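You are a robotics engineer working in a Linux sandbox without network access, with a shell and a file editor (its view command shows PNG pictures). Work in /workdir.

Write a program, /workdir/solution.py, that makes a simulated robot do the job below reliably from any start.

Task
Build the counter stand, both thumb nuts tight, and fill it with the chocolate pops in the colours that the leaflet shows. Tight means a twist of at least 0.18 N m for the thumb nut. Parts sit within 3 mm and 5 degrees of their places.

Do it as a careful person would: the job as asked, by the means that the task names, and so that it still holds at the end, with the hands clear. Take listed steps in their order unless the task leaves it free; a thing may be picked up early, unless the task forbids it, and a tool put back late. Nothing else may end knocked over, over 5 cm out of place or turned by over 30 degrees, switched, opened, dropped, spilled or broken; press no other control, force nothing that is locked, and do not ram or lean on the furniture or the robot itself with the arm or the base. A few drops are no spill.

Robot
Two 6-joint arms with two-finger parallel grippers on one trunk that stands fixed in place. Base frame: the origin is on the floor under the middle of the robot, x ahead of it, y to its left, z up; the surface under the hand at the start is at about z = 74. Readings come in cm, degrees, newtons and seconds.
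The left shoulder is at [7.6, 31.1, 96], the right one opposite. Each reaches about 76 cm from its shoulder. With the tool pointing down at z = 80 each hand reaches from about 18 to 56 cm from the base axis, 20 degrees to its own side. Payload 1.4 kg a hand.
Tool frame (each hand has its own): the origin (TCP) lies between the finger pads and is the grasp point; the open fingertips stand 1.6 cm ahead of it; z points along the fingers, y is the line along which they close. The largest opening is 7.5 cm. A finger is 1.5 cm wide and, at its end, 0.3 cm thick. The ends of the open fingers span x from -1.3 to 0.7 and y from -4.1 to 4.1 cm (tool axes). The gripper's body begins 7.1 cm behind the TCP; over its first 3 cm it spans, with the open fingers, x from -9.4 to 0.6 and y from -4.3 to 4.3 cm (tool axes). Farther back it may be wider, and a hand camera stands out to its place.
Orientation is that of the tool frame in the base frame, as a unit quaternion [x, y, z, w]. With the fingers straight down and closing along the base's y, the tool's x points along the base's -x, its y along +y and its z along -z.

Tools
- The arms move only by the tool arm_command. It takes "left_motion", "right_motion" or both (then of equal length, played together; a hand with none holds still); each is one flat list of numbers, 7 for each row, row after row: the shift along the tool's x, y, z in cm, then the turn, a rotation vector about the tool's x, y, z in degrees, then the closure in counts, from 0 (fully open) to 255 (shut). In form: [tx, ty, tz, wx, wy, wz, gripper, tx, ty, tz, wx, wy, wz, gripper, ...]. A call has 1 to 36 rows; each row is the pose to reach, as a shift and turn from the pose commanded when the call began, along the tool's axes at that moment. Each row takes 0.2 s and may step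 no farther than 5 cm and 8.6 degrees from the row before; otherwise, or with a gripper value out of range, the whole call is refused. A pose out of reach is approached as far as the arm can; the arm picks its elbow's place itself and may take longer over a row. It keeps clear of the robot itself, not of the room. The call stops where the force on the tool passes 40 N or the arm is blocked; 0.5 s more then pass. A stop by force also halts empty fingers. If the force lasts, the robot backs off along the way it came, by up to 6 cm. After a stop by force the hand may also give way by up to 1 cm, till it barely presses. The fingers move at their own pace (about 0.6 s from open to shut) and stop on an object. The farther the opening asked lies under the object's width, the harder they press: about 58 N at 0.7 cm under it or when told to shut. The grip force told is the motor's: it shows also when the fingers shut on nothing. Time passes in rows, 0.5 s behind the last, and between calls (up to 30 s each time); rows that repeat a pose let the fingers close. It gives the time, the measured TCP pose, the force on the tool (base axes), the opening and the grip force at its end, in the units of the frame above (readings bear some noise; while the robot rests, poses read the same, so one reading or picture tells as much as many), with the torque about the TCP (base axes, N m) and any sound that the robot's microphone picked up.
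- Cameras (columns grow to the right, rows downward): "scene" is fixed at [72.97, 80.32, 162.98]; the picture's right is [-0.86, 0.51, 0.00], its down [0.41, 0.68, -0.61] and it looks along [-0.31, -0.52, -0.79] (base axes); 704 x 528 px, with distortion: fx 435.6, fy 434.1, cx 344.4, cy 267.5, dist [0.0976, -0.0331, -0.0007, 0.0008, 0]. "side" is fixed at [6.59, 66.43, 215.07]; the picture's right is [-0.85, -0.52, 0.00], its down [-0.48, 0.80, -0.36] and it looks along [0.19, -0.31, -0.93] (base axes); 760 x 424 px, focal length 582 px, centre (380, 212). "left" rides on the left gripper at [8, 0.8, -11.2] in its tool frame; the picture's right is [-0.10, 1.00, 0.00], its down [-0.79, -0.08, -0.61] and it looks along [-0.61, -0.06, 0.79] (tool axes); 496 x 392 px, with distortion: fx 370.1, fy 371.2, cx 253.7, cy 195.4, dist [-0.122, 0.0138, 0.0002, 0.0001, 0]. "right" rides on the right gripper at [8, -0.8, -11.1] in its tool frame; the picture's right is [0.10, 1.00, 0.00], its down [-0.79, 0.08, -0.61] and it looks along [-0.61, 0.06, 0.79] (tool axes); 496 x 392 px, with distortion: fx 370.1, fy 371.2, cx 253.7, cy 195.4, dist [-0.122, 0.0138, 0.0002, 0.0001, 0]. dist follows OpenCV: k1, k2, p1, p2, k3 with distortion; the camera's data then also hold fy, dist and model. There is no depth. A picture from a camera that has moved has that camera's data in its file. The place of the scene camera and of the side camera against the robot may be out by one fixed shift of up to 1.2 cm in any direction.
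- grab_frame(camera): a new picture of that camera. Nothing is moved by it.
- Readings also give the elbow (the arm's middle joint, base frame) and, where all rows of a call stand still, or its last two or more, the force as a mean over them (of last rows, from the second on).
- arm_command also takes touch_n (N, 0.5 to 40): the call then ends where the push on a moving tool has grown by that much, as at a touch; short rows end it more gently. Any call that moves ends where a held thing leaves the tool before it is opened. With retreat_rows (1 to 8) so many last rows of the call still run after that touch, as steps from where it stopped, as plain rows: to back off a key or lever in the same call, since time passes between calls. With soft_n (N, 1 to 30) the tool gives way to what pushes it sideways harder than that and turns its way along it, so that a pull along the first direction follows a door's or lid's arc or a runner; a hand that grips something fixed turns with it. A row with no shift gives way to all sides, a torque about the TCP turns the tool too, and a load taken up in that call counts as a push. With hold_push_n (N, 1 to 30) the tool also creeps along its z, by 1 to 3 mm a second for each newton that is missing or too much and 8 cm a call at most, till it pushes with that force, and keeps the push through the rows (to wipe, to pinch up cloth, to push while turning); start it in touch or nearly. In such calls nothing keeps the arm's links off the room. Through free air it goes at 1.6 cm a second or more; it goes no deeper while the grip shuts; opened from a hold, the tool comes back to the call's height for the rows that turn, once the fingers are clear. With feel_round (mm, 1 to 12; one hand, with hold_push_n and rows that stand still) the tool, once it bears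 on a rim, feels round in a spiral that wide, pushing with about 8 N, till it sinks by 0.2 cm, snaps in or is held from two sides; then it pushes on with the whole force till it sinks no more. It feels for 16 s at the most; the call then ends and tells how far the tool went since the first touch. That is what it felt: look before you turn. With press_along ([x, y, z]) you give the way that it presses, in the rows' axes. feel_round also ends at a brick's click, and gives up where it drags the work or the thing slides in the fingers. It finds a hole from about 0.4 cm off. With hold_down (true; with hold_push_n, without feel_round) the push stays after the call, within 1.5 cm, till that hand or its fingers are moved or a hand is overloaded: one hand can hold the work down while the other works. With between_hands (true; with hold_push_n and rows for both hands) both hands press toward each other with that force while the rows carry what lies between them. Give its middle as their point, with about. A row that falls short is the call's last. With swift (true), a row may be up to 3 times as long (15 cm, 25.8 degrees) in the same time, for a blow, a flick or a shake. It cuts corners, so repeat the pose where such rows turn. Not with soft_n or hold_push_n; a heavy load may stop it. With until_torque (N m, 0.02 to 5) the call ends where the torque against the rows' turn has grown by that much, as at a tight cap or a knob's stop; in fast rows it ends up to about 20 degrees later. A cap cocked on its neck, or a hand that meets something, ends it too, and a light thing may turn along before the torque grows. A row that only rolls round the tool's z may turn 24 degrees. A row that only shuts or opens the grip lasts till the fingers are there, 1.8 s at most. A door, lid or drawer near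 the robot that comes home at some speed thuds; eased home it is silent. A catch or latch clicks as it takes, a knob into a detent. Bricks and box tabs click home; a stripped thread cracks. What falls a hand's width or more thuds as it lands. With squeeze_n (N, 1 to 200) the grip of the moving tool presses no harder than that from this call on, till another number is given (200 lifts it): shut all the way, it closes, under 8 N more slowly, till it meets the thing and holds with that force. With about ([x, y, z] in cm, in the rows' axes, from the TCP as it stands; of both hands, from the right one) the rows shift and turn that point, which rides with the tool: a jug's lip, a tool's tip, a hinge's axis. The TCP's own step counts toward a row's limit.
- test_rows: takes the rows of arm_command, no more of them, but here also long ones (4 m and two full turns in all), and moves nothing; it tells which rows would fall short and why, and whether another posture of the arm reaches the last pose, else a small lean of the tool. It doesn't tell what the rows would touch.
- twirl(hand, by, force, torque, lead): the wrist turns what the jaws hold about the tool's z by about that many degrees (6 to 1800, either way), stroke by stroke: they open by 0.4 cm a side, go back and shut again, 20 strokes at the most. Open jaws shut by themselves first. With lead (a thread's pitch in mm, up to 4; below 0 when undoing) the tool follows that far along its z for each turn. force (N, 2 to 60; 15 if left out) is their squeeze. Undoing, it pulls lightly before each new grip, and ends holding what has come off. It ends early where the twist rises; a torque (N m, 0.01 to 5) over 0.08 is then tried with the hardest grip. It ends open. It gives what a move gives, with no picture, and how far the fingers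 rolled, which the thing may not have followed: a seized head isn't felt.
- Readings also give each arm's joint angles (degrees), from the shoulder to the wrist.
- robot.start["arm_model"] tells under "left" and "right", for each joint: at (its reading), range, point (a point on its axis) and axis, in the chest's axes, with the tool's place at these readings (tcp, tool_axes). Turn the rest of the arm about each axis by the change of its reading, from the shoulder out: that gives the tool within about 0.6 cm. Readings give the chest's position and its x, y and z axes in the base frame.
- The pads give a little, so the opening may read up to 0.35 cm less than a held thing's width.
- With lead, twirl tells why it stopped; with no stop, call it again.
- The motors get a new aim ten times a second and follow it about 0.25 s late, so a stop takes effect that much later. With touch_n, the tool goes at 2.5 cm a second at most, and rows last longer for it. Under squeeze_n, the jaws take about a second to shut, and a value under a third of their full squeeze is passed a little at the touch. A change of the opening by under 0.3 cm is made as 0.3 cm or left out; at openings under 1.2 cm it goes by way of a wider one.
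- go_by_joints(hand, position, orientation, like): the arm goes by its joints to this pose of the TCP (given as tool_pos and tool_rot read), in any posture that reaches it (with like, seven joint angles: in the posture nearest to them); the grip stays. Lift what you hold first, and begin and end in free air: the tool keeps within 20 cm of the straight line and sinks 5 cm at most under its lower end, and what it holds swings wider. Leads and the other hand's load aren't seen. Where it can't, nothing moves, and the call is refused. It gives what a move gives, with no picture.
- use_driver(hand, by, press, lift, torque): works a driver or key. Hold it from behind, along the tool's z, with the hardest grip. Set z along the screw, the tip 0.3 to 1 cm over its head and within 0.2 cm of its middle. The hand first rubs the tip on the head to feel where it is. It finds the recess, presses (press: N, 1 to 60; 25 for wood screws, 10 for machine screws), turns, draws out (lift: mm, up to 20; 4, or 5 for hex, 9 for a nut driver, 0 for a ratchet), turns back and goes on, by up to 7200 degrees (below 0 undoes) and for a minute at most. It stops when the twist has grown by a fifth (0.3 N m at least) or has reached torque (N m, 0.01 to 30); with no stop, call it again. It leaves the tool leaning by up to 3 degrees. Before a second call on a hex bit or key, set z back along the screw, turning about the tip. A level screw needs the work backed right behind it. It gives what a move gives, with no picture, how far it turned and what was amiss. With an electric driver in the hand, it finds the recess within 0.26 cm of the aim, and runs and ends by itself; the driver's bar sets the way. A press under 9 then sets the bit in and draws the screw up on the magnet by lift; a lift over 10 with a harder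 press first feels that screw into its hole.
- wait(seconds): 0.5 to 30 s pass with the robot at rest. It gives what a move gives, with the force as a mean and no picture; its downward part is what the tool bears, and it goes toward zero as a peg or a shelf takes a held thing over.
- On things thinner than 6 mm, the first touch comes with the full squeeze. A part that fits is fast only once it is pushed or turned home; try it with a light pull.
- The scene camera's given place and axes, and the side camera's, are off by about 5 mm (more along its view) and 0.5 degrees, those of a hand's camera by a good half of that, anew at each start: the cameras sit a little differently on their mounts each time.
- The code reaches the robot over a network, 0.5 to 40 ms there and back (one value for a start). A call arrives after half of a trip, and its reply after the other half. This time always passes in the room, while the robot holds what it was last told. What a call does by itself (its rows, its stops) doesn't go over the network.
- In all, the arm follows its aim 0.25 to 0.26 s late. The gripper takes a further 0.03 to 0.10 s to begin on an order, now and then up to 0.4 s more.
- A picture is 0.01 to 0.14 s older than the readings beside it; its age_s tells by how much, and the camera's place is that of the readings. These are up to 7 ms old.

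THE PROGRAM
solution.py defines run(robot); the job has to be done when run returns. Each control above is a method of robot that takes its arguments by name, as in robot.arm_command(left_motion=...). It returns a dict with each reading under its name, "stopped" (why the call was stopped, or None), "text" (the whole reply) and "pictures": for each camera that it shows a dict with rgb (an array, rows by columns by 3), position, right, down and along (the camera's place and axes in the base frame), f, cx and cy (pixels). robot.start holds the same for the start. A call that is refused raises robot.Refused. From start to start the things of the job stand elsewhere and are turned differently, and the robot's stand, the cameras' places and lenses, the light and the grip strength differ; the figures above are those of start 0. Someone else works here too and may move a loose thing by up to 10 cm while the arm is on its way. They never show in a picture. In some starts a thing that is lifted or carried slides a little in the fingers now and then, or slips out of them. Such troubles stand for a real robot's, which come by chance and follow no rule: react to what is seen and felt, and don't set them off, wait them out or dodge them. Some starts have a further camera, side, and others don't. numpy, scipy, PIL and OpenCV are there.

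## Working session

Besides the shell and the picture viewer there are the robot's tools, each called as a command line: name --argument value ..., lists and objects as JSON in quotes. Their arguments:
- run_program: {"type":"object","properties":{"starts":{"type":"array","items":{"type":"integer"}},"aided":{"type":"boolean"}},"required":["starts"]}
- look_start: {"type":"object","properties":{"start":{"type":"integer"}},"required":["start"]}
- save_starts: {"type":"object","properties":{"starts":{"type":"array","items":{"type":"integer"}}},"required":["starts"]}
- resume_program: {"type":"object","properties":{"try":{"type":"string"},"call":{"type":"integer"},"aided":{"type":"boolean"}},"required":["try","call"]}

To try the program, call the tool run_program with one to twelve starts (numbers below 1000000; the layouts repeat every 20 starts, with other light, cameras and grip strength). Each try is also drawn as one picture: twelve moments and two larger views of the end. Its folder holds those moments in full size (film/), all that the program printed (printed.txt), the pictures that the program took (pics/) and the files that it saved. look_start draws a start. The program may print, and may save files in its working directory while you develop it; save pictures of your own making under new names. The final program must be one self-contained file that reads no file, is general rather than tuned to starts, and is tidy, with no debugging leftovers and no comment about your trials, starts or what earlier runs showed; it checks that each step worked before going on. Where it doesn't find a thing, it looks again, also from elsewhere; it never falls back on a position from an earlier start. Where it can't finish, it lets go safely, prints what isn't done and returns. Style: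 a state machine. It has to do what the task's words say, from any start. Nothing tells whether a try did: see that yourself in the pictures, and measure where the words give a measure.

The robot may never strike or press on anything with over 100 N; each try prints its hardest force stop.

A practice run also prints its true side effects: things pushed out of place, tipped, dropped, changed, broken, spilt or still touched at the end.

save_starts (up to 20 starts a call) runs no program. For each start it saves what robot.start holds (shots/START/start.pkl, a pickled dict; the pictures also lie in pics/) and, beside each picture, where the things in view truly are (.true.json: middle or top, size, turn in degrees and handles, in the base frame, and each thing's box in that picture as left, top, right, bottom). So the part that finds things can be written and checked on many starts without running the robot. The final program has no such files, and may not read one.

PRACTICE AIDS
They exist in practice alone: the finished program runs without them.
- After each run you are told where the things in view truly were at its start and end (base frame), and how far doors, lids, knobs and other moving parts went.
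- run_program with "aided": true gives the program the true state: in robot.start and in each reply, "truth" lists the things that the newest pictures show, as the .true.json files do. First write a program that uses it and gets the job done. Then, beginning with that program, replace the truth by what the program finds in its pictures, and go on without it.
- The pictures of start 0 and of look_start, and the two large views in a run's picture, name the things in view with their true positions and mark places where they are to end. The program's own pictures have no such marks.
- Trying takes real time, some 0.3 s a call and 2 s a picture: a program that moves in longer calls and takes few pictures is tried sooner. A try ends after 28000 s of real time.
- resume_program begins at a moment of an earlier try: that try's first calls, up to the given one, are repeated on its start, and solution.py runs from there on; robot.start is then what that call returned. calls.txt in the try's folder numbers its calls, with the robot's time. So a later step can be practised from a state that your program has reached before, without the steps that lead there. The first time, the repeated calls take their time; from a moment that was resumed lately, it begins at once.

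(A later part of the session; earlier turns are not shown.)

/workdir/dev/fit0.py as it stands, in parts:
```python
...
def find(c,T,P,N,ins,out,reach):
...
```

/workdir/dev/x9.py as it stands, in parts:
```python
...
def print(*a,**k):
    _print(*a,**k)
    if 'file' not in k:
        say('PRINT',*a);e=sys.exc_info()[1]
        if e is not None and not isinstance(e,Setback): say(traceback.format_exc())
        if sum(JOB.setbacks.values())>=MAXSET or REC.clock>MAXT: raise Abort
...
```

run_program --starts '[422,426,431,432,435,438]' --aided true

```text
start 422: the program ran to its end; ended at 660 s after 606 calls; force stops 0; side effects: none; picture: runs/037_start422/film.png
truly, at the start (base frame, cm): stand base middle [50.8, 20.6, 78.7], turned -90.0 degrees; stand shelf middle [34.4, 15.0, 76.6], turned -92.0 degrees; wooden pillar middle [61.3, 7.0, 76.5], turned -102.0 degrees; wooden pillar middle [51.3, -22.5, 76.5], turned -75.0 degrees; milk chocolate pop middle [64.5, 28.7, 75.4], turned -63.0 degrees; white chocolate pop middle [36.7, -5.0, 74.9], turned 118.0 degrees; ruby chocolate pop middle [36.5, -26.0, 74.9], turned -94.0 degrees; milk chocolate pop middle [62.0, 40.9, 74.9], turned -99.0 degrees; white chocolate pop middle [32.4, 45.4, 74.9], turned 72.0 degrees; ruby chocolate pop middle [53.2, -5.0, 75.0], turned 42.0 degrees; milk chocolate pop middle [56.7, 47.3, 74.9], turned -101.0 degrees; white chocolate pop middle [48.5, 42.1, 74.9], turned -85.0 degrees; ruby chocolate pop middle [32.7, -19.2, 74.9], turned -137.0 degrees; thumb nut middle [75.4, 45.5, 74.8], turned 127.0 degrees; thumb nut middle [57.3, -3.6, 74.8], turned 40.0 degrees; drying block middle [46.5, -12.5, 75.3], turned -90.0 degrees
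truly, at the end (base frame, cm): stand base middle [53.2, 20.6, 78.7], turned -89.0 degrees; stand shelf middle [34.4, 15.0, 76.6], turned -92.0 degrees; wooden pillar middle [61.7, 7.0, 76.5], turned -106.0 degrees; wooden pillar middle [51.3, -22.5, 76.5], turned -75.0 degrees; milk chocolate pop middle [48.8, 15.0, 80.6], turned 6.0 degrees; white chocolate pop middle [36.7, -5.0, 74.9], turned 118.0 degrees; ruby chocolate pop middle [36.5, -26.0, 74.9], turned -94.0 degrees; milk chocolate pop middle [62.0, 40.9, 74.9], turned -99.0 degrees; white chocolate pop middle [32.4, 45.4, 74.9], turned 72.0 degrees; ruby chocolate pop middle [53.2, -5.0, 75.0], turned 42.0 degrees; milk chocolate pop middle [56.7, 47.3, 74.9], turned -101.0 degrees; white chocolate pop middle [49.4, 10.0, 80.6], turned 12.0 degrees; ruby chocolate pop middle [32.7, -19.2, 74.9], turned -137.0 degrees; thumb nut middle [75.4, 45.5, 74.8], turned 127.0 degrees; thumb nut middle [57.3, -3.6, 74.8], turned 40.0 degrees; drying block middle [47.3, 55.4, 75.3], turned -84.0 degrees
put: stopped in row 4 (left hand): the arm was blocked (forearm on something outside)
The stand is built and filled.

start 426: the program ran to its end; ended at 696 s after 691 calls; force stops 0; side effects: none; picture: runs/037_start426/film.png
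truly, at the start (base frame, cm): stand base middle [48.0, 29.3, 78.7], turned -90.0 degrees; stand shelf middle [34.9, 26.0, 76.6], turned -84.0 degrees; wooden pillar middle [58.9, 37.8, 76.5], turned 8.0 degrees; wooden pillar middle [45.6, -23.9, 76.5], turned -63.0 degrees; milk chocolate pop middle [59.7, 30.8, 74.9], turned 15.0 degrees; white chocolate pop middle [63.7, 1.2, 74.9], turned 7.0 degrees; ruby chocolate pop middle [62.5, 14.9, 74.9], turned -58.0 degrees; milk chocolate pop middle [40.8, 47.9, 76.2], turned -150.0 degrees; white chocolate pop middle [46.0, 73.3, 74.9], turned 9.0 degrees; ruby chocolate pop middle [38.6, -1.1, 74.9], turned -101.0 degrees; milk chocolate pop middle [72.4, 54.3, 74.9], turned 9.0 degrees; white chocolate pop middle [66.5, 53.9, 74.9], turned -140.0 degrees; ruby chocolate pop middle [48.3, -15.7, 74.9], turned -88.0 degrees; thumb nut middle [29.4, 48.7, 74.8], turned 9.0 degrees; thumb nut middle [47.5, 7.1, 74.8], turned -116.0 degrees; drying block middle [46.5, -7.5, 75.3], turned -90.0 degrees
truly, at the end (base frame, cm): stand base middle [48.1, 29.3, 78.7], turned -90.0 degrees; stand shelf middle [34.9, 26.0, 76.6], turned -84.0 degrees; wooden pillar middle [58.9, 37.8, 76.5], turned 8.0 degrees; wooden pillar middle [45.6, -23.9, 76.5], turned -63.0 degrees; milk chocolate pop middle [43.5, 40.3, 80.6], turned 33.0 degrees; white chocolate pop middle [63.7, 1.2, 74.9], turned 7.0 degrees; ruby chocolate pop middle [62.5, 14.9, 74.9], turned -58.0 degrees; milk chocolate pop middle [40.8, 47.9, 76.2], turned -150.0 degrees; white chocolate pop middle [43.6, 18.2, 80.6], turned 9.0 degrees; ruby chocolate pop middle [38.6, -1.1, 74.9], turned -101.0 degrees; milk chocolate pop middle [72.4, 54.3, 74.9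], turned 9.0 degrees; white chocolate pop middle [66.5, 53.9, 74.9], turned -140.0 degrees; ruby chocolate pop middle [48.3, -15.7, 74.9], turned -88.0 degrees; thumb nut middle [29.4, 48.7, 74.8], turned 9.0 degrees; thumb nut middle [47.5, 7.1, 74.8], turned -116.0 degrees; drying block middle [46.5, 57.5, 75.3], turned -90.0 degrees
The stand is built and filled.

start 431: the program ran to its end; ended at 742 s after 709 calls; force stops 0; side effects: none; picture: runs/037_start431/film.png
truly, at the start (base frame, cm): stand base middle [37.8, 32.0, 78.7], turned 90.0 degrees; stand shelf middle [25.6, 36.5, 76.6], turned -89.0 degrees; wooden pillar middle [54.4, 49.3, 76.5], turned 22.0 degrees; wooden pillar middle [53.3, -8.0, 76.5], turned 9.0 degrees; milk chocolate pop middle [68.9, 56.9, 74.9], turned -149.0 degrees; white chocolate pop middle [20.9, 13.5, 74.7], turned 92.0 degrees; ruby chocolate pop middle [52.1, 22.0, 74.9], turned 69.0 degrees; milk chocolate pop middle [54.8, 37.3, 74.9], turned -54.0 degrees; white chocolate pop middle [57.5, 72.5, 74.9], turned -173.0 degrees; ruby chocolate pop middle [40.8, -4.5, 74.9], turned -88.0 degrees; milk chocolate pop middle [23.8, 58.7, 74.9], turned 50.0 degrees; white chocolate pop middle [46.5, 78.0, 74.9], turned -135.0 degrees; ruby chocolate pop middle [53.5, 8.5, 74.9], turned -107.0 degrees; thumb nut middle [66.1, 67.6, 74.8], turned 139.0 degrees; thumb nut middle [24.2, -9.9, 74.8], turned -50.0 degrees; shelf rest middle [25.6, 36.5, 74.6], turned -89.0 degrees
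truly, at the end (base frame, cm): stand base middle [37.8, 32.0, 78.7], turned 90.0 degrees; stand shelf middle [25.6, 36.5, 76.6], turned -89.0 degrees; wooden pillar middle [54.4, 49.3, 76.5], turned 22.0 degrees; wooden pillar middle [53.3, -8.0, 76.5], turned 9.0 degrees; milk chocolate pop middle [68.9, 56.9, 74.9], turned -149.0 degrees; white chocolate pop middle [42.1, 42.8, 80.7], turned 47.0 degrees; ruby chocolate pop middle [52.1, 22.0, 74.9], turned 69.0 degrees; milk chocolate pop middle [41.8, 21.5, 80.7], turned 8.0 degrees; white chocolate pop middle [57.5, 72.5, 74.9], turned -173.0 degrees; ruby chocolate pop middle [40.8, -4.5, 74.9], turned -88.0 degrees; milk chocolate pop middle [23.8, 58.7, 74.9], turned 50.0 degrees; white chocolate pop middle [46.5, 78.0, 74.9], turned -135.0 degrees; ruby chocolate pop middle [53.5, 8.5, 74.9], turned -107.0 degrees; thumb nut middle [66.1, 67.6, 74.8], turned 139.0 degrees; thumb nut middle [24.2, -9.9, 74.8], turned -50.0 degrees; shelf rest middle [25.6, 36.5, 74.6], turned -89.0 degrees
The stand is built and filled.

start 432: the program ran to its end; ended at 750 s after 723 calls; force stops 0; side effects: none; picture: runs/037_start432/film.png
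truly, at the start (base frame, cm): stand base middle [49.8, 29.9, 78.7], turned -80.0 degrees; stand shelf middle [31.0, 33.7, 76.6], turned -90.0 degrees; wooden pillar middle [50.2, 50.0, 76.5], turned -143.0 degrees; wooden pillar middle [58.1, 3.6, 76.5], turned 178.0 degrees; milk chocolate pop middle [46.3, 56.5, 74.9], turned 80.0 degrees; white chocolate pop middle [25.7, -5.3, 74.9], turned 178.0 degrees; ruby chocolate pop middle [51.4, -15.0, 74.9], turned 69.0 degrees; milk chocolate pop middle [60.0, 70.3, 74.9], turned 44.0 degrees; white chocolate pop middle [40.6, 76.7, 74.9], turned 138.0 degrees; ruby chocolate pop middle [48.3, 7.7, 74.9], turned 76.0 degrees; milk chocolate pop middle [58.2, 56.2, 74.9], turned -137.0 degrees; white chocolate pop middle [39.2, 49.8, 74.9], turned 99.0 degrees; ruby chocolate pop middle [40.2, -18.2, 74.9], turned 1.0 degrees; thumb nut middle [36.8, 43.4, 74.8], turned -41.0 degrees; thumb nut middle [39.7, 9.9, 74.8], turned -173.0 degrees; drying block middle [41.5, -2.5, 75.3], turned -90.0 degrees
truly, at the end (base frame, cm): stand base middle [49.8, 29.9, 78.7], turned -80.0 degrees; stand shelf middle [31.0, 33.7, 76.6], turned -90.0 degrees; wooden pillar middle [50.2, 50.0, 76.5], turned -143.0 degrees; wooden pillar middle [58.1, 3.6, 76.5], turned 178.0 degrees; milk chocolate pop middle [46.3, 56.5, 74.9], turned 80.0 degrees; white chocolate pop middle [47.8, 18.5, 80.6], turned 149.0 degrees; ruby chocolate pop middle [51.4, -15.0, 74.9], turned 69.0 degrees; milk chocolate pop middle [60.0, 70.3, 74.9], turned 44.0 degrees; white chocolate pop middle [40.6, 76.7, 74.9], turned 138.0 degrees; ruby chocolate pop middle [48.3, 7.7, 74.9], turned 76.0 degrees; milk chocolate pop middle [46.6, 24.2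, 80.7], turned 11.0 degrees; white chocolate pop middle [39.2, 49.8, 74.9], turned 99.0 degrees; ruby chocolate pop middle [40.2, -18.2, 74.9], turned 1.0 degrees; thumb nut middle [36.8, 43.4, 74.8], turned -41.0 degrees; thumb nut middle [39.7, 9.9, 74.8], turned -173.0 degrees; shelf rest middle [30.3, 28.8, 74.6], turned -82.0 degrees
The stand is built and filled.

start 435: the program ran to its end; ended at 686 s after 671 calls; force stops 0; side effects: none; picture: runs/037_start435/film.png
truly, at the start (base frame, cm): stand base middle [44.0, 10.0, 78.7], turned -90.0 degrees; stand shelf middle [30.2, 9.4, 76.6], turned -99.0 degrees; wooden pillar middle [62.5, 11.9, 76.5], turned 30.0 degrees; wooden pillar middle [32.2, -13.6, 76.5], turned -150.0 degrees; milk chocolate pop middle [55.5, 20.2, 74.9], turned 172.0 degrees; white chocolate pop middle [41.3, -9.9, 74.9], turned 99.0 degrees; ruby chocolate pop middle [43.3, -38.3, 74.9], turned 117.0 degrees; milk chocolate pop middle [35.8, 34.9, 74.9], turned -108.0 degrees; white chocolate pop middle [37.9, 29.9, 74.9], turned -55.0 degrees; ruby chocolate pop middle [50.7, -14.8, 74.9], turned -72.0 degrees; milk chocolate pop middle [53.6, 39.1, 76.5], turned 25.0 degrees; white chocolate pop middle [44.1, 51.1, 76.5], turned -26.0 degrees; ruby chocolate pop middle [59.1, -2.7, 74.9], turned 73.0 degrees; thumb nut middle [55.1, 4.4, 74.8], turned 113.0 degrees; thumb nut middle [62.6, -15.4, 74.8], turned 113.0 degrees; drying block middle [41.5, -22.5, 75.3], turned -90.0 degrees
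truly, at the end (base frame, cm): stand base middle [44.0, 10.0, 78.7], turned -90.0 degrees; stand shelf middle [30.2, 9.4, 76.6], turned -99.0 degrees; wooden pillar middle [62.5, 11.9, 76.5], turned 30.0 degrees; wooden pillar middle [32.2, -13.6, 76.5], turned -150.0 degrees; milk chocolate pop middle [55.5, 20.2, 74.9], turned 172.0 degrees; white chocolate pop middle [41.3, -9.9, 74.9], turned 99.0 degrees; ruby chocolate pop middle [43.3, -38.3, 74.9], turned 117.0 degrees; milk chocolate pop middle [35.8, 34.9, 74.9], turned -108.0 degrees; white chocolate pop middle [37.9, 29.9, 74.9], turned -55.0 degrees; ruby chocolate pop middle [50.7, -14.8, 74.9], turned -72.0 degrees; milk chocolate pop middle [39.9, 4.6, 80.7], turned -42.0 degrees; white chocolate pop middle [39.5, -1.0, 80.6], turned -178.0 degrees; ruby chocolate pop middle [59.1, -2.7, 74.9], turned 73.0 degrees; thumb nut middle [55.1, 4.4, 74.8], turned 113.0 degrees; thumb nut middle [62.6, -15.4, 74.8], turned 113.0 degrees; drying block middle [41.3, 45.9, 75.3], turned -98.0 degrees
The stand is built and filled.

start 438: the program ran to its end; ended at 751 s after 713 calls; force stops 0; side effects: none; picture: runs/037_start438/film.png
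truly, at the start (base frame, cm): stand base middle [43.8, 16.5, 78.7], turned -89.0 degrees; stand shelf middle [30.6, 16.1, 76.6], turned -90.0 degrees; wooden pillar middle [55.1, 24.5, 76.5], turned 5.0 degrees; wooden pillar middle [34.9, -31.5, 76.5], turned 142.0 degrees; milk chocolate pop middle [58.0, 35.7, 74.9], turned 45.0 degrees; white chocolate pop middle [62.2, -2.0, 74.9], turned -54.0 degrees; ruby chocolate pop middle [31.7, -5.1, 74.9], turned -128.0 degrees; milk chocolate pop middle [32.1, 38.6, 74.9], turned -119.0 degrees; white chocolate pop middle [63.9, 43.7, 74.9], turned -177.0 degrees; ruby chocolate pop middle [53.7, -28.3, 74.9], turned 134.0 degrees; milk chocolate pop middle [32.0, 55.5, 74.9], turned 106.0 degrees; white chocolate pop middle [43.1, 58.8, 74.9], turned 134.0 degrees; ruby chocolate pop middle [46.5, -5.0, 74.9], turned -5.0 degrees; thumb nut middle [45.6, 36.8, 74.8], turned -130.0 degrees; thumb nut middle [48.5, -3.5, 74.8], turned 94.0 degrees; drying block middle [41.5, 47.5, 75.3], turned -90.0 degrees
truly, at the end (base frame, cm): stand base middle [43.8, 16.5, 78.7], turned -89.0 degrees; stand shelf middle [30.6, 16.1, 76.6], turned -90.0 degrees; wooden pillar middle [55.1, 24.5, 76.5], turned 5.0 degrees; wooden pillar middle [34.9, -31.5, 76.5], turned 142.0 degrees; milk chocolate pop middle [58.0, 35.7, 74.9], turned 45.0 degrees; white chocolate pop middle [39.4, 5.6, 80.6], turned -139.0 degrees; ruby chocolate pop middle [31.7, -5.1, 74.9], turned -128.0 degrees; milk chocolate pop middle [39.6, 11.2, 80.7], turned -1.0 degrees; white chocolate pop middle [63.9, 43.7, 74.9], turned -177.0 degrees; ruby chocolate pop middle [53.7, -28.3, 74.9], turned 134.0 degrees; milk chocolate pop middle [32.0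, 55.5, 74.9], turned 106.0 degrees; white chocolate pop middle [43.1, 58.8, 74.9], turned 134.0 degrees; ruby chocolate pop middle [46.5, -5.0, 74.9], turned -5.0 degrees; thumb nut middle [45.6, 36.8, 74.8], turned -130.0 degrees; thumb nut middle [48.5, -3.5, 74.8], turned 94.0 degrees; drying block middle [41.5, 47.5, 75.3], turned -90.0 degrees
The stand is built and filled.
```

```bash
cd /workdir; cat > dev/xf.py <<'E'
import sys,glob,re,numpy as np,collections
rows=[]
for f in sorted(glob.glob(f'runs/{sys.argv[1]}_start*/dbg.txt')):
    for l in open(f):
        i=l.find('XF {')
        if i>=0:
            d=eval(l[i+3:].replace('np.float64',''));d['run']=f.split('/')[1][-3:];rows.append(d)
print(len(rows))
def rate(key):
    g=collections.defaultdict(list)
    for r in rows:g[key(r)].append(r['true'][2])
    for k in sorted(g):
        v=np.array(g[k]);print('  ',k,f'{int(((v>=0)&(v<2.5)).sum())}/{len(v)}')
for n in('sq','h','cage','hand','count','run'):print(n);rate(lambda r:r[n])
print('cells');rate(lambda r:(r['sq'],r['h'],r['cage']))
print('zt');rate(lambda r:r['zt']//15)
print('yt');rate(lambda r:abs(r['yt'])//3)
if len(sys.argv)>2:
    for r in rows[:int(sys.argv[2])]:print(r['run'],r['sq'],r['h'],r['cage'],'yt',r['yt'],'zt',r['zt'],'lean',r['lean'],r['ball'],r['pad'],r['F'],r['g'],r['g2'],r['arm1'],r['arm2'],r['true'],r['after'],r['dy'],r['df'],r['dz'])
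E
python3 dev/xf.py 037 60
```

```text
138
sq
   1 19/70
   5 25/68
h
   -0.1 13/69
   0.2 31/69
cage
   0 22/73
   1 22/65
hand
   left 40/126
   right 4/12
count
   0 6/12
   1 4/12
   2 3/12
   3 2/12
   4 3/12
   5 2/12
   6 2/11
   7 6/11
   8 5/11
   9 2/11
   10 4/11
   11 5/11
run
   422 5/18
   426 9/24
   431 7/24
   432 4/24
   435 8/24
   438 11/24
cells
   (1, -0.1, 0) 4/18
   (1, -0.1, 1) 1/17
   (1, 0.2, 0) 7/18
   (1, 0.2, 1) 7/17
   (5, -0.1, 0) 3/18
   (5, -0.1, 1) 5/16
   (5, 0.2, 0) 8/19
   (5, 0.2, 1) 9/15
zt
   0 6/14
   1 8/24
   2 13/44
   3 16/45
   4 1/11
yt
   0 5/18
   1 8/25
   2 8/24
   3 5/20
   4 6/14
   5 8/23
   6 1/5
   7 1/4
   8 1/2
   9 0/1
   11 1/1
   12 0/1
422 5 -0.1 1 yt -15 zt 31 lean 0.6 [-0.03, -0.0, 0.05] [0.1, -0.1, 0.7] 4.1 2.89 3.18 [0.0, 0.0, 0.0] [-0.51, 0.53, -1.03] [0, 7, 6] 5.6 0.63 -0.04 -0.04
422 1 0.2 1 yt -5 zt 25 lean 0.1 [0.01, -0.09, 0.23] [0.7, 0.0, 0.1] 4.7 2.89 3.18 [0.0, 0.0, 0.0] [-0.03, 0.02, -0.11] [1, 0, 6] 5.3 -0.63 -0.04 -0.15
422 1 -0.1 0 yt -11 zt 27 lean 0.3 [0.02, -0.12, 0.04] [0.2, 0.0, 1.0] 5.4 2.81 0 [0.05, -0.05, 0.01] [-0.14, -0.01, -0.06] [2, -1, 6] 5.8 -0.54 -0.23 0.03
422 5 -0.1 0 yt -14 zt 33 lean 0.6 [-0.0, -0.16, 0.06] [0.7, 0.0, 0.6] 3.6 2.81 0 [0.0, 0.0, 0.0] [-0.12, 0.11, -0.22] [1, -1, 5] 5.2 -0.35 -0.3 -0.01
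422 1 -0.1 1 yt -15 zt 37 lean 1.0 [-0.02, 0.06, 0.08] [0.7, 0.0, 0.4] 5.1 2.81 3.11 [-0.01, 0.08, -0.05] [-0.31, 0.22, -0.68] [1, 4, 4] 3.6 0.42 -0.08 -0.03
422 5 0.2 1 yt -9 zt 34 lean 0.6 [-0.01, -0.01, 0.32] [0.3, 0.0, 0.5] 6.3 2.85 3.15 [0.0, 0.0, -0.01] [0.16, 0.01, 0.01] [0, 0, 2] 2.8 -0.2 0.25 -0.27
422 1 0.2 0 yt -12 zt 31 lean 0.1 [-0.03, -0.1, 0.25] [-0.1, -0.0, 0.6] 4.5 2.81 0 [0.0, 0.0, 0.0] [-0.11, -0.0, -0.06] [1, -1, 5] 4.9 -0.51 -0.14 -0.15
422 5 0.2 0 yt -17 zt 34 lean 0.4 [-0.06, -0.05, 0.17] [-0.1, 0.0, 1.0] 8.5 2.77 0 [0.0, 0.0, 0.0] [-0.13, -0.02, 0.09] [0, -1, 6] 5.8 -0.39 0.63 -0.1
422 5 -0.1 0 yt -23 zt 35 lean 0.9 [-0.0, -0.21, 0.02] [-0.0, -0.0, 0.9] 7.5 2.85 0 [0.0, 0.0, 0.0] [-0.21, 0.32, -0.84] [1, -1, 6] 5.4 0.56 -0.23 -0.03
422 1 -0.1 0 yt -15 zt 32 lean 0.7 [0.11, -0.08, 0.02] [0.6, -0.1, 0.1] 5.0 2.81 0 [0.08, 0.11, 0.0] [-0.01, 0.03, -0.14] [1, -1, 1] 1.1 -0.04 -0.01 0.01
422 5 0.2 0 yt -13 zt 27 lean 0.6 [0.06, 0.0, 0.06] [0.2, -0.0, -0.1] 5.1 2.81 0 [0.0, 0.0, 0.0] [0.09, 0.03, 0.05] [0, -1, 0] 0.9 0.0 0.04 -0.01
422 1 0.2 0 yt -12 zt 26 lean 0.1 [-0.05, -0.06, 0.32] [0.1, -0.0, 0.5] 4.5 2.85 0 [0.04, -0.11, -0.01] [0.04, 0.1, -0.04] [1, -1, 2] 2.6 -0.06 0.31 -0.21
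422 5 -0.1 1 yt -8 zt 55 lean 0.5 [-0.02, 0.01, 0.2] [0.3, 0.0, 0.4] 5.4 2.96 3.26 [0.0, 0.0, 0.0] [-0.23, 0.16, -1.06] [1, 4, 6] 5.7 0.68 -0.09 -0.14
422 5 0.2 0 yt 0 zt 54 lean 0.7 [-0.02, -0.03, 0.22] [0.5, 0.0, 0.6] 3.0 3.03 0 [0.0, 0.0, 0.0] [0.04, -0.01, -0.02] [1, -1, 0] 1.0 -0.08 0.04 -0.04
422 1 0.2 0 yt -2 zt 55 lean 0.3 [0.01, -0.11, 0.2] [0.2, -0.0, 0.7] 5.0 3.0 0 [-0.05, -0.05, -0.01] [0.03, 0.06, -0.02] [0, -1, 5] 4.8 -0.51 -0.0 -0.13
422 1 -0.1 1 yt -9 zt 60 lean 1.7 [0.16, -0.0, 0.2] [0.3, -0.0, 0.5] 5.4 2.92 3.22 [0.0, 0.0, 0.0] [-0.65, 0.24, -1.46] [3, 6, 6] 4.7 0.63 -0.43 -0.41
422 5 0.2 1 yt -2 zt 59 lean 0.8 [-0.02, -0.12, 0.63] [0.8, -0.0, 0.5] 5.3 2.96 3.26 [0.0, 0.0, 0.0] [0.12, 0.0, 0.2] [1, 5, 5] 3.0 -0.15 -0.33 -0.05
422 5 -0.1 0 yt -9 zt 65 lean 0.7 [0.01, 0.01, 0.37] [0.6, -0.0, 1.0] 5.8 2.96 0 [0.01, 0.0, -0.0] [-0.0, 0.04, -0.15] [1, -1, 6] 4.2 -0.46 -0.03 0.25
426 1 -0.1 0 yt -15 zt 43 lean 0.1 [-0.07, -0.06, 0.08] [0.3, -0.0, 0.4] 4.7 2.92 0 [0.0, 0.0, 0.0] [-0.36, 0.37, -0.66] [1, -1, 2] 1.6 0.17 0.14 0.04
426 5 -0.1 0 yt -8 zt 42 lean 1.1 [0.05, -0.12, 0.11] [0.7, 0.0, 0.1] 7.1 2.95 0 [0.01, 0.0, -0.0] [0.33, 0.45, -0.82] [1, -1, 6] 5.0 0.72 0.1 -0.05
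426 5 0.2 0 yt -3 zt 39 lean 0.3 [-0.05, -0.06, 0.19] [0.6, 0.0, 0.2] 6.6 2.95 0 [0.0, 0.0, 0.0] [0.02, 0.01, -0.08] [0, -1, 5] 5.2 -0.27 0.6 -0.08
426 5 -0.1 1 yt -5 zt 34 lean 0.4 [0.02, -0.1, 0.09] [-0.1, 0.0, 0.5] 6.4 2.95 3.28 [0.01, 0.0, -0.0] [0.05, 0.41, -0.72] [0, 4, 5] 4.8 0.34 0.55 0.02
426 1 0.2 1 yt -1 zt 25 lean 0.6 [-0.02, -0.15, 0.13] [-0.0, 0.0, 0.4] 6.0 2.95 3.24 [-0.0, -0.08, 0.02] [0.19, 0.12, -0.1] [1, 2, 2] 1.9 -0.09 -0.15 0.02
426 1 0.2 0 yt -2 zt 26 lean 0.5 [-0.07, -0.13, 0.35] [0.2, 0.0, 0.7] 5.9 2.95 0 [0.09, 0.02, 0.03] [-0.01, -0.01, -0.07] [1, -1, 3] 3.8 0.25 0.53 -0.2
426 1 -0.1 1 yt 0 zt 23 lean 0.5 [-0.01, -0.08, 0.15] [-0.1, 0.0, 0.7] 5.8 2.95 3.28 [0.0, 0.0, 0.0] [0.11, 0.19, -0.57] [1, 2, 5] 3.9 0.51 0.31 -0.01
426 5 0.2 1 yt 4 zt 21 lean 0.4 [-0.01, 0.07, 0.18] [0.1, 0.0, 0.4] 7.0 2.92 3.2 [0.0, 0.0, 0.0] [0.16, -0.02, -0.05] [1, 2, 4] 3.1 -0.0 0.41 0.01
426 1 0.2 1 yt 3 zt 18 lean 0.3 [-0.05, 0.12, 0.18] [-0.2, 0.0, 0.5] 4.5 2.95 3.24 [0.0, 0.0, 0.0] [-0.06, 0.05, 0.03] [1, 4, 4] 3.6 0.16 0.35 -0.03
426 5 0.2 0 yt 5 zt 15 lean 1.1 [0.04, 0.05, 0.21] [-0.2, 0.0, 0.6] 7.1 2.92 0 [0.0, 0.0, 0.0] [0.02, 0.0, -0.24] [1, -1, 1] 5.7 0.51 -0.53 -0.07
426 1 -0.1 1 yt 6 zt 24 lean 0.7 [-0.1, -0.15, 0.13] [0.4, 0.0, 0.5] 5.9 2.88 3.17 [0.02, 0.01, -0.01] [0.03, 0.49, -1.22] [1, 2, 2] 2.4 -0.29 -0.03 0.05
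426 1 -0.1 0 yt 4 zt 23 lean 0.1 [-0.06, -0.07, 0.13] [0.6, 0.0, 0.1] 6.1 2.88 0 [0.03, 0.09, 0.02] [-0.02, 0.4, -0.82] [1, -1, 6] 5.9 0.37 -0.5 0.03
426 1 0.2 1 yt -33 zt 49 lean 0.3 [-0.01, 0.01, 0.15] [-0.0, 0.0, 0.5] 6.4 2.95 3.24 [0.02, 0.0, 0.03] [0.02, 0.11, -0.15] [1, 2, 2] 2.0 -0.17 0.02 -0.01
426 5 -0.1 1 yt -36 zt 53 lean 0.3 [0.03, 0.07, 0.17] [0.3, -0.1, 0.2] 6.4 2.92 3.24 [0.0, 0.0, 0.0] [-0.71, -0.15, -1.34] [2, 7, 6] 2.3 0.14 0.19 -0.45
426 5 0.2 0 yt -26 zt 45 lean 0.7 [0.0, -0.02, 0.19] [0.9, 0.1, -0.0] 6.7 2.84 0 [0.0, 0.0, 0.0] [0.35, 0.25, -0.07] [0, -1, 2] 1.8 0.31 0.09 -0.04
426 1 -0.1 0 yt -29 zt 48 lean 1.9 [0.19, 0.01, 0.15] [0.4, -0.1, 0.6] 5.2 2.92 0 [0.1, 0.05, -0.07] [-0.9, 0.16, -1.82] [3, -1, 6] 0.9 0.38 0.08 -0.43
426 5 -0.1 0 yt -23 zt 43 lean 1.3 [0.08, -0.05, 0.14] [0.8, 0.0, 0.1] 6.7 2.84 0 [0.0, 0.0, 0.0] [-0.07, 0.26, -0.41] [1, -1, 6] 5.9 0.73 -0.23 -0.04
426 1 0.2 0 yt -16 zt 42 lean 0.4 [-0.05, -0.01, 0.11] [0.5, 0.1, 0.4] 6.1 2.81 0 [-0.02, 0.06, -0.03] [0.16, 0.07, -0.02] [0, -1, 2] 3.5 0.18 0.38 -0.0
426 1 -0.1 1 yt -17 zt 41 lean 2.0 [0.07, 0.16, 0.09] [-0.0, 0.0, 0.4] 6.2 2.84 3.13 [0.1, -0.07, -0.0] [-0.4, 0.49, -1.46] [2, 3, 3] 2.9 0.49 0.06 0.0
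426 5 0.2 1 yt -11 zt 35 lean 0.6 [-0.09, 0.03, 0.25] [0.1, 0.1, 0.5] 6.5 2.81 3.13 [0.0, 0.01, 0.0] [0.17, 0.11, -0.05] [1, 2, 2] 2.6 -0.14 0.21 -0.12
426 5 0.2 0 yt -11 zt 33 lean 0.2 [-0.11, -0.03, 0.28] [-0.1, 0.1, 0.5] 6.3 2.84 0 [0.0, 0.0, 0.0] [0.16, 0.14, -0.04] [1, -1, 2] 1.8 -0.18 0.15 -0.17
426 1 0.2 1 yt -13 zt 32 lean 0.3 [-0.08, 0.06, 0.26] [-0.1, 0.0, 0.6] 5.5 2.81 3.1 [-0.03, 0.11, 0.13] [-0.06, -0.08, -0.12] [1, 2, 5] 4.6 -0.48 0.21 -0.15
426 5 -0.1 1 yt -17 zt 32 lean 0.7 [-0.01, 0.0, 0.19] [-0.1, -0.0, 0.8] 6.2 2.81 3.1 [0.0, 0.0, 0.0] [-0.03, 0.12, -0.53] [1, 4, 4] 4.0 -0.02 -0.49 -0.06
426 1 -0.1 0 yt -16 zt 36 lean 0.5 [-0.02, -0.06, 0.08] [0.5, 0.1, 0.4] 5.1 2.81 0 [0.0, 0.0, 0.0] [0.01, 0.24, -0.32] [0, -1, 6] 5.6 0.46 0.58 -0.0
431 1 0.2 0 yt 3 zt 59 lean 0.4 [-0.06, 0.07, 0.21] [-0.2, 0.1, 0.8] 3.3 3.01 0 [0.0, 0.0, 0.0] [0.01, -0.03, 0.0] [1, -1, 0] 0.2 -0.05 0.02 -0.08
431 1 0.2 1 yt 5 zt 59 lean 0.5 [-0.03, 0.02, 0.11] [0.2, 0.0, 0.8] 5.4 2.97 3.25 [-0.03, -0.04, 0.05] [-0.02, -0.11, 0.05] [0, 0, 1] 1.5 -0.14 0.1 -0.01
431 5 -0.1 1 yt 4 zt 63 lean 1.7 [0.15, 0.04, 0.11] [0.1, -0.1, 0.9] 6.5 2.97 3.25 [0.0, 0.0, 0.0] [-0.78, -0.24, -1.06] [1, 4, 4] 3.9 -0.55 -0.01 -0.03
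431 5 -0.1 0 yt -1 zt 67 lean 1.0 [0.03, -0.04, 0.12] [-0.9, -0.1, 0.7] 3.3 3.04 0 [-0.01, -0.0, 0.0] [-0.79, -0.19, -1.22] [1, -1, 6] 5.5 -0.64 -0.05 -0.1
431 1 -0.1 1 yt -10 zt 68 lean 0.8 [0.0, -0.04, 0.12] [-0.4, -0.2, 0.7] 6.1 2.9 3.22 [0.01, 0.03, 0.02] [-0.63, 0.12, -1.16] [1, 6, 6] 4.3 0.42 -0.49 -0.06
431 1 -0.1 0 yt -7 zt 63 lean 0.5 [-0.02, 0.01, 0.1] [-0.4, 0.0, 0.6] 5.4 2.94 0 [-0.01, 0.08, 0.0] [-0.17, -0.07, -0.28] [1, -1, 5] 4.2 -0.5 -0.21 -0.01
431 5 0.2 0 yt -11 zt 61 lean 0.5 [0.01, 0.01, 0.23] [-0.2, -0.0, 0.6] 5.7 2.87 0 [0.0, 0.0, 0.0] [-0.02, -0.08, -0.02] [1, -1, 6] 5.2 0.54 -0.39 -0.16
431 5 0.2 1 yt -6 zt 57 lean 0.4 [-0.02, 0.03, 0.3] [0.3, 0.1, 0.4] 5.7 2.87 3.18 [0.0, 0.0, 0.0] [0.07, 0.04, 0.03] [0, 0, 6] 5.1 -0.64 -0.03 -0.24
431 1 0.2 0 yt -12 zt 59 lean 0.7 [0.02, 0.01, 0.11] [-0.2, -0.1, 0.7] 5.7 2.83 0 [0.05, -0.09, 0.04] [-0.1, -0.0, -0.02] [1, -1, 5] 5.1 0.56 0.16 -0.02
431 1 -0.1 1 yt -7 zt 61 lean 0.4 [-0.03, 0.05, 0.09] [0.2, 0.0, 0.6] 5.3 2.87 3.15 [0.03, -0.05, -0.01] [-0.02, -0.02, -0.13] [0, 1, 4] 2.5 -0.3 -0.23 0.01
431 1 -0.1 0 yt -11 zt 63 lean 1.4 [0.11, -0.01, 0.13] [-0.4, -0.2, 0.5] 5.1 2.83 0 [0.06, -0.04, 0.02] [-0.9, 0.24, -1.54] [1, -1, 5] 4.7 -0.49 0.15 -0.07
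431 5 -0.1 0 yt -15 zt 67 lean 0.7 [0.13, -0.04, 0.12] [-0.7, -0.2, 0.8] 7.4 2.8 0 [0.0, 0.0, 0.0] [-0.64, 0.08, -0.96] [1, -1, 0] 0.5 0.05 -0.15 -0.08
431 5 -0.1 0 yt -16 zt 48 lean 1.2 [-0.02, -0.13, 0.16] [0.2, -0.1, 0.2] 5.0 2.9 0 [-0.01, -0.0, 0.0] [-0.75, 0.55, -1.97] [1, -1, 6] 5.5 0.63 -0.04 -0.04
431 5 0.2 1 yt -8 zt 43 lean 0.3 [-0.04, 0.07, 0.29] [0.5, -0.0, 0.6] 3.4 2.97 3.29 [0.0, 0.0, 0.0] [0.11, -0.07, 0.03] [1, 0, 6] 5.5 0.54 0.45 -0.1
431 1 -0.1 1 yt -5 zt 47 lean 1.8 [0.12, -0.11, 0.2] [0.4, -0.0, 0.4] 5.6 2.94 3.25 [0.1, -0.05, -0.04] [-0.74, 0.71, -2.23] [2, 6, 6] 5.5 0.69 -0.26 -0.03
431 1 0.2 0 yt 1 zt 45 lean 1.1 [-0.02, -0.05, 0.19] [0.3, 0.0, 0.6] 5.2 2.94 0 [0.02, -0.04, 0.05] [0.05, 0.01, -0.06] [2, -1, 5] 4.7 0.27 -0.4 0.03
431 5 0.2 0 yt 4 zt 53 lean 0.5 [0.0, 0.03, 0.21] [0.4, 0.0, 0.7] 6.5 2.9 0 [0.0, 0.0, 0.0] [-0.01, 0.01, 0.03] [0, -1, 4] 3.4 0.4 -0.15 -0.02
431 1 0.2 1 yt 7 zt 58 lean 0.6 [0.04, -0.01, 0.17] [0.2, 0.0, 0.7] 5.3 2.9 3.18 [-0.03, -0.02, -0.01] [0.06, 0.03, 0.02] [0, 3, 3] 2.6 0.02 0.41 0.02
```

```bash
cd /workdir; cat dev/up.py; grep -n "PLAY\|UPRIGHT\|LEANING\|STRAIGHTENINGS" src/*.py; ls runs/037_start422; sed -n '/^def socketed/,/^def [a-z_]*(.*):$/p' src/p*.py | head -60; cat dev/x9.py | head -40
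```

```text
from lg import *
import re,os
for run in sorted(glob.glob('/workdir/runs/%s_start*'%sys.argv[1])):
    run=os.path.basename(run);L=log(run);C=pickle.load(open('/workdir/runs/%s/cases.pkl'%run,'rb'));print('==',run[-3:])
    D=[l for l in open('/workdir/runs/%s/dbg.txt'%run) if 'XOPEN' in l]
    for l in D:
        n=int(l[1:].split()[0]);c=[c for c in C if c['n']<n][-1];P=c['result'][0][:3,3]-2.95*EZ
        def at(i,P):
            T=[t for t in L[i][2].get('truth') or [] if 'pop' in t['name'] and norm(np.subtract(t['centre'],P))<2.6]
            return T[0] if T else None
        t0=next(filter(None,(at(i,P) for i in range(n-1,n-6,-1))),None)
        if not t0: print(n,'?');continue
        P=np.array(t0['centre']);s=[];hand=[k for k in L[n][1] if 'motion' in k][0].split('_')[0];T=c['tool'][hand];y=unit(T[:3,1]*[1,1,0]);f=np.cross(EZ,y);f*=np.sign(f@T[:3,2]);fall=''
        for i in range(n-1,min(n+60,len(L))):
            t=at(i,P)
            if t and (not s or s[-1][1]!=t['tilt']):
                s.append((i-n,t['tilt']))
                if not fall and t['tilt']>=3: d=np.subtract(t['centre'],P);fall='y %.1f f %.1f'%(d@y,d@f)
        print(re.sub(' +',' ',l.split('true')[0].replace('XOPEN w 3.00','')),'|',' '.join('%d:%d'%x for x in s[:5]),'|',fall)
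src/p7.py:13:# A stick has PLAY in its socket. Let go within UPRIGHT degrees, a pop stands on the stick's flat end;
src/p7.py:14:# past LEANING it goes on sinking against the socket's wall, farther than the task allows.
src/p7.py:15:PLAY, UPRIGHT, LEANING = 0.09, 0.8, 2.2
src/p7.py:31:    foot *= PLAY / max(norm(foot), PLAY)
src/p7.py:346:            if attempt and lean_of(T) < UPRIGHT and 0.03 < (T - scene.stand @ seat)[2, 3] < 0.4:
src/p8.py:14:PATIENCE, STRAIGHTENINGS = 8, 4
src/p8.py:50:        return [slot for slot in self.leaning if self.straightened[slot] < STRAIGHTENINGS]
src/p8.py:244:            if self.slot.kind in FLAVOURS and lean_of(seen) > LEANING:
calls.txt
cases.pkl
d0102_left.jpg
d0108_left.jpg
d0113_left.jpg
d0113_right.jpg
d0116_left.jpg
d0116_right.jpg
d0134_left.jpg
d0134_right.jpg
d0137_left.jpg
d0137_right.jpg
d0146_left.jpg
d0146_right.jpg
d0154_left.jpg
d0154_right.jpg
d0159_left.jpg
d0159_right.jpg
d0165_left.jpg
d0165_right.jpg
d0176_left.jpg
d0176_right.jpg
d0183_left.jpg
d0183_right.jpg
d0189_left.jpg
d0189_right.jpg
d0200_left.jpg
d0200_right.jpg
d0205_left.jpg
d0205_right.jpg
d0216_left.jpg
d0216_right.jpg
d0224_left.jpg
d0224_right.jpg
d0229_left.jpg
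d0229_right.jpg
d0237_left.jpg
d0237_right.jpg
d0245_left.jpg
d0245_right.jpg
d0249_left.jpg
d0249_right.jpg
d0255_left.jpg
d0255_right.jpg
d0264_left.jpg
d0264_right.jpg
d0270_left.jpg
d0270_right.jpg
d0276_left.jpg
d0276_right.jpg
d0280_left.jpg
d0280_right.jpg
d0285_left.jpg
d0285_right.jpg
d0294_left.jpg
d0294_right.jpg
d0299_left.jpg
d0299_right.jpg
d0310_left.jpg
d0310_right.jpg
d0318_left.jpg
d0318_right.jpg
d0326_left.jpg
d0326_right.jpg
d0331_left.jpg
d0331_right.jpg
d0342_left.jpg
d0342_right.jpg
d0350_left.jpg
d0350_right.jpg
d0355_left.jpg
d0355_right.jpg
d0362_left.jpg
d0362_right.jpg
d0366_left.jpg
d0366_right.jpg
d0370_left.jpg
d0370_right.jpg
d0375_left.jpg
d0375_right.jpg
d0386_left.jpg
d0386_right.jpg
d0391_left.jpg
d0391_right.jpg
d0395_left.jpg
d0395_right.jpg
d0398_left.jpg
d0403_left.jpg
d0409_left.jpg
d0409_right.jpg
d0412_left.jpg
d0412_right.jpg
d0416_left.jpg
d0416_right.jpg
d0419_left.jpg
d0419_right.jpg
d0437_left.jpg
d0437_right.jpg
d0440_left.jpg
d0440_right.jpg
d0449_left.jpg
d0449_right.jpg
d0455_left.jpg
d0455_right.jpg
d0463_left.jpg
d0463_right.jpg
d0465_left.jpg
d0465_right.jpg
d0467_left.jpg
d0467_right.jpg
d0472_left.jpg
d0472_right.jpg
d0482_left.jpg
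d0482_right.jpg
d0487_left.jpg
d0487_right.jpg
d0498_left.jpg
d0498_right.jpg
d0506_left.jpg
d0506_right.jpg
d0514_left.jpg
d0514_right.jpg
d0520_left.jpg
d0520_right.jpg
d0531_left.jpg
d0531_right.jpg
d0537_left.jpg
d0537_right.jpg
d0548_left.jpg
d0548_right.jpg
d0556_left.jpg
d0556_right.jpg
d0564_left.jpg
d0564_right.jpg
d0569_left.jpg
d0569_right.jpg
d0580_left.jpg
d0580_right.jpg
d0588_left.jpg
d0588_right.jpg
d0601_left.jpg
d0604_left.jpg
dbg.txt
film
film.png
log.pkl
pics
printed.txt
s0046.pkl
s0098.pkl
s0108.pkl
s0395.pkl
s0403.pkl
s0589.pkl
s0604.pkl
solution.py
def socketed(T, seat):
    """The pose of a pop that is seen at T, given that its stick is in the socket of a seat."""
    foot = (apply(T, -STICK * EZ) - seat[:3, 3]) * [1, 1, 0]
    foot *= PLAY / max(norm(foot), PLAY)
    return along(T[:3, 3], (T - seat)[:3, 3] * [1, 1, 0] - foot + STICK * EZ, T[:3, 0])


def lean_of(T):
def _state(name):
    def before(j):
        REC.mark=REC.n
        if REC.clock>MAXT: raise Abort
        say('STATE',name,j.slot and (j.slot.kind,j.slot.x,float(j.slot.y)));snap(j,j.rig)
        if name=='drag': say('PLAN drag',j.thing.kind,j.thing.point,j.plan.shift,'tilt %.0f'%angle_between(j.plan.first[:3,2],-EZ))
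        if name=='pick': say('PLAN',j.thing.kind,j.thing.point,j.plan.hand,float(j.plan.merit),'relay' if j.resting else '','w',j.plan.width,'tilt %.0f'%angle_between((j.thing.pose@inv(j.plan.grip))[:3,2],-EZ),'%.0f'%angle_between((j.plan.target@inv(j.plan.grip))[:3,2],-EZ))
    def after(r,m,j):
        if name=='survey': say('STOCK',[(t.kind,t.point.round(1).tolist(),round(float(t.merit),2)) for t in j.scene.loose],len(j.scene.spots),[t.kind for t in j.awkward],''.join(s.kind[0] for s in j.slots))
    wrap(Job,name,after,before);getattr(Job,name).__name__=name
for _n in 'survey drag pick set_down put put_aside screw recover check finish'.split(): _state(_n)
wrap(Job,'seen_at',lambda r,m,j,slot,seat,P:say('SEEN',slot.kind,r[0].point-seat[:3,3],'tilt %.1f'%angle_between(r[0].pose[:3,2],EZ),float(r[0].merit),bool(r[1]),'TRUE',tell(slot.kind,r[0].point-2.95*EZ*(slot.kind in FLAVOURS))))
def _route(r,m,g,h,goal,solids):
    if r is None: say('NOROUTE',h,g.q(h),goal,g.room(h,np.array([g.q(h),goal]),solids));_P(open('route%04d.pkl'%REC.n,'wb')).dump((h,goal,solids,{k:v for k,v in g.reply.items() if k!='pictures'},g.load,g.calibration))
wrap(Rig,'route',_route)
def _true(H):
    T=inv(H.scene.stand)@H.rig.tool(H.hold.hand)@H.hold.grip;c=apply(T,-2.95*EZ*(H.hold.kind in FLAVOURS));return c,'%.1f'%angle_between(T[:3,2],EZ),'TRUE',tell(H.hold.kind,c)
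wrap(Hands,'measure',lambda r,m,H,P:say(' MEAS',*_true(H)))
wrap(Hands,'lower',lambda r,m,H,goal,mouth,*a:say('LOWER',H.hold.kind,float(r),'mouth',float(mouth),twist_to(H.rig.tool(H.hold.hand),goal),*_true(H)))
wrap(Hands,'station_watcher',lambda r,m,H,o:say(' WATCH',bool(crosswise(H.rig.calibration.camera(OTHER[H.hold.hand],H.rig.q(OTHER[H.hold.hand]))[:3,3],o,H.held_pose()[:3,3]).min()>.5)))
wrap(Hands,'in_socket',lambda r,m,H,s:say('INSOCK',bool(r)))
wrap(Hands,'rub',lambda r,m,H,g:say('RUB',r,*_true(H)))
wrap(Hands,'peck',lambda r,m,H,g:say('PECK',r,*_true(H)))
wrap(Hands,'on_rod',lambda r,m,H,s:say('ONROD',bool(r),(H.held_pose()-H.scene.stand@s)[:3,3]))
wrap(Hands,'nut_height',lambda r,m,H,h,slot:say(' NUT',float(r),tell('nut',np.array(slot[1:4]))))
wrap(Hands,'wind',lambda r,m,H,h,first,c,span,p,i:say(' WIND',r,h,span,'tilt %.0f'%angle_between(first[:3,2],-EZ)))
wrap(Rig,'trace',lambda r,m,g,h,P,*a,**k:'until_torque' in k and say('  turn',twist_to(g.tool(h),P[-1]),'F',np.array(g.reply[h+'_wrist_force']).round(0),'Mz',g.twist(h),'gap',g.gap(h),g.reply[h+'_gripper_force']))
_print=print
def print(*a,**k):
    _print(*a,**k)
    if 'file' not in k:
        say('PRINT',*a);e=sys.exc_info()[1]
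        if e is not None and not isinstance(e,Setback): say(traceback.format_exc())
        if sum(JOB.setbacks.values())>=MAXSET or REC.clock>MAXT: raise Abort
MAXSET=9;MAXT=3000
RESUME=None
MODE='all'
def body(robot):
    if RESUME: j=unsnap(*RESUME[:2]);j.rig.reply=robot.start;j.run(getattr(j,RESUME[2]))
    else:
```

```bash
cd /workdir; diff <(cat src_034/p*.py) <(cat src/p*.py) | head -220; sed -n 1,80p src/p1*.py | grep -n -i "pop\|socket\|stick\|ball"
```

```text
1909a1910,1913
> # A stick has PLAY in its socket. Let go within UPRIGHT degrees, a pop stands on the stick's flat end;
> # past LEANING it goes on sinking against the socket's wall, farther than the task allows.
> PLAY, UPRIGHT, LEANING = 0.09, 0.8, 2.2
> 
1920a1925,1935
> def socketed(T, seat):
>     """The pose of a pop that is seen at T, given that its stick is in the socket of a seat."""
>     foot = (apply(T, -STICK * EZ) - seat[:3, 3]) * [1, 1, 0]
>     foot *= PLAY / max(norm(foot), PLAY)
>     return along(T[:3, 3], (T - seat)[:3, 3] * [1, 1, 0] - foot + STICK * EZ, T[:3, 0])
> 
> 
> def lean_of(T):
>     return angle_between(T[:3, 2], EZ)
> 
> 
2009,2011c2024,2025
<     def pick(self, thing, plan):
<         rig, scene, hand, tool = self.rig, self.scene, plan.hand, thing.pose @ inv(plan.grip)
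<         self.planner.tried.append(tool)
---
>     def grasp(self, thing, plan):
>         rig, scene, hand = self.rig, self.scene, plan.hand
2013c2027
<         self.approach(hand, thing, tool, pose(p=-BACK_OFF * EZ))
---
>         self.approach(hand, thing, thing.pose @ inv(plan.grip), pose(p=-BACK_OFF * EZ))
2022c2036,2040
<         self.withdraw(hand, 3)
---
> 
>     def pick(self, thing, plan):
>         self.planner.tried.append(thing.pose @ inv(plan.grip))
>         self.grasp(thing, plan)
>         self.withdraw(plan.hand, 3)
2219a2238,2255
>     def stand_up(self, seat):
>         """Lets go of a pop that is in its socket: upright, and just off the bottom, so that the arm does not lurch."""
>         rig, scene, hold, hand = self.rig, self.scene, self.hold, self.hold.hand
>         for attempt in range(5):
>             T = socketed(self.held_pose(), scene.stand @ seat)
>             if attempt and lean_of(T) < UPRIGHT and 0.03 < (T - scene.stand @ seat)[2, 3] < 0.4:
>                 break
>             hold.grip = inv(rig.tool(hand)) @ T
>             if not attempt:
>                 rig.resync(hand)
>                 rig.slide(hand, self.above(seat, 0.45), 0.2)
>             rig.settle(hand, self.above(seat, 0.22), hold.grip[None, :3, 3], 0.07, 6)
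>             self.measure(self.look_at_work(hand))
>         room = rig.room(hand, rig.q(hand), scene.solids(), hold.width + RELEASE_GAP, NO_LOAD)
>         rig.set_gap(hand, hold.width + RELEASE_GAP + np.clip(room - 0.4, 0, 0.8), SQUEEZE['slack'])
>         self.hold, rig.load[hand] = None, NO_LOAD
>         rig.slide(hand, rig.tool(hand) @ pose(p=-3.4 * EZ), 0.2)
> 
2348,2349c2384,2385
< # So many setbacks are borne for one slot.
< PATIENCE = 8
---
> # So many setbacks are borne for one slot, and so often is a leaning pop stood up anew.
> PATIENCE, STRAIGHTENINGS = 8, 4
2360a2397
>         self.leaning, self.straightened = {}, Counter()
2382a2420,2422
>     def to_straighten(self):
>         return [slot for slot in self.leaning if self.straightened[slot] < STRAIGHTENINGS]
> 
2390c2430
<         return thing, merit > 0.15 and norm(miss).max() < 0.45 * slack and angle_between(thing.pose[:3, 2], EZ) < 12
---
>         return thing, merit > 0.15 and norm(miss).max() < 0.45 * slack and lean_of(thing.pose) < 12
2393c2433
<         """Makes sure that a thing sits at its slot, with closer looks where the pictures leave doubt."""
---
>         """Makes sure that a thing sits at its slot, with closer looks where the pictures leave doubt. Gives its pose."""
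2397,2398c2437,2439
<             if pictures and self.seen_at(slot, seat, pictures[-2:])[1]:
<                 return
---
>             thing, sits = self.seen_at(slot, seat, pictures[-2:]) if pictures else (None, False)
>             if sits:
>                 return thing.pose
2508a2550,2553
>             if slot.kind in FLAVOURS:
>                 hands.stand_up(seat)
>             else:
>                 hands.let_go()
2513d2557
<         hands.let_go()
2566a2611
>         self.leaning = {}
2568,2569c2613,2642
<             self.confirm(self.slot, scene.mounted[self.slot].pose, pictures)
<         return self.finish
---
>             seat = scene.mounted[self.slot].pose
>             seen = socketed(self.confirm(self.slot, seat, pictures), seat)
>             if self.slot.kind in FLAVOURS and lean_of(seen) > LEANING:
>                 self.leaning[self.slot] = seen
>         return self.straighten if self.to_straighten() else self.finish
> 
>     def straighten(self):
>         """Takes hold of a pop that leans in its socket and stands it up."""
>         scene, hands = self.scene, self.hands
>         self.slot = slot = self.to_straighten()[0]
>         self.straightened[slot] += 1
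>         thing = Thing(slot.kind, scene.stand @ self.leaning.pop(slot))
>         seat = along(slot[1:4], EZ, (inv(scene.stand) @ thing.pose)[:3, 0])
>         del scene.mounted[slot]
>         scene.loose.append(thing)
>         try:
>             plan = self.planner.direct(thing, Place(scene.stand @ seat, 0, NO_SPIN), scene.solids(thing))
>             if plan is None:
>                 raise PoorPlan('the leaning %s cannot be reached' % slot.kind)
>             hands.set_fingers(OTHER[plan.hand], SHUT)
>             hands.grasp(thing, plan)
>             hands.station_watcher([self.rig.eye(plan.hand)])
>             hands.measure_at_work()
>             hands.stand_up(seat)
>         finally:
>             scene.loose = [other for other in scene.loose if other is not thing]
>             scene.mounted[slot] = Thing(slot.kind, seat)
>             if hands.holding():
>                 hands.let_go()
>         return self.straighten if self.to_straighten() else self.check
2579a2653
>         left += ['standing up the %s at y = %+.0f cm' % (slot.kind, slot.y) for slot in self.leaning]
1:"""Builds the chocolate pop stand and fills it as its leaflet shows.
```

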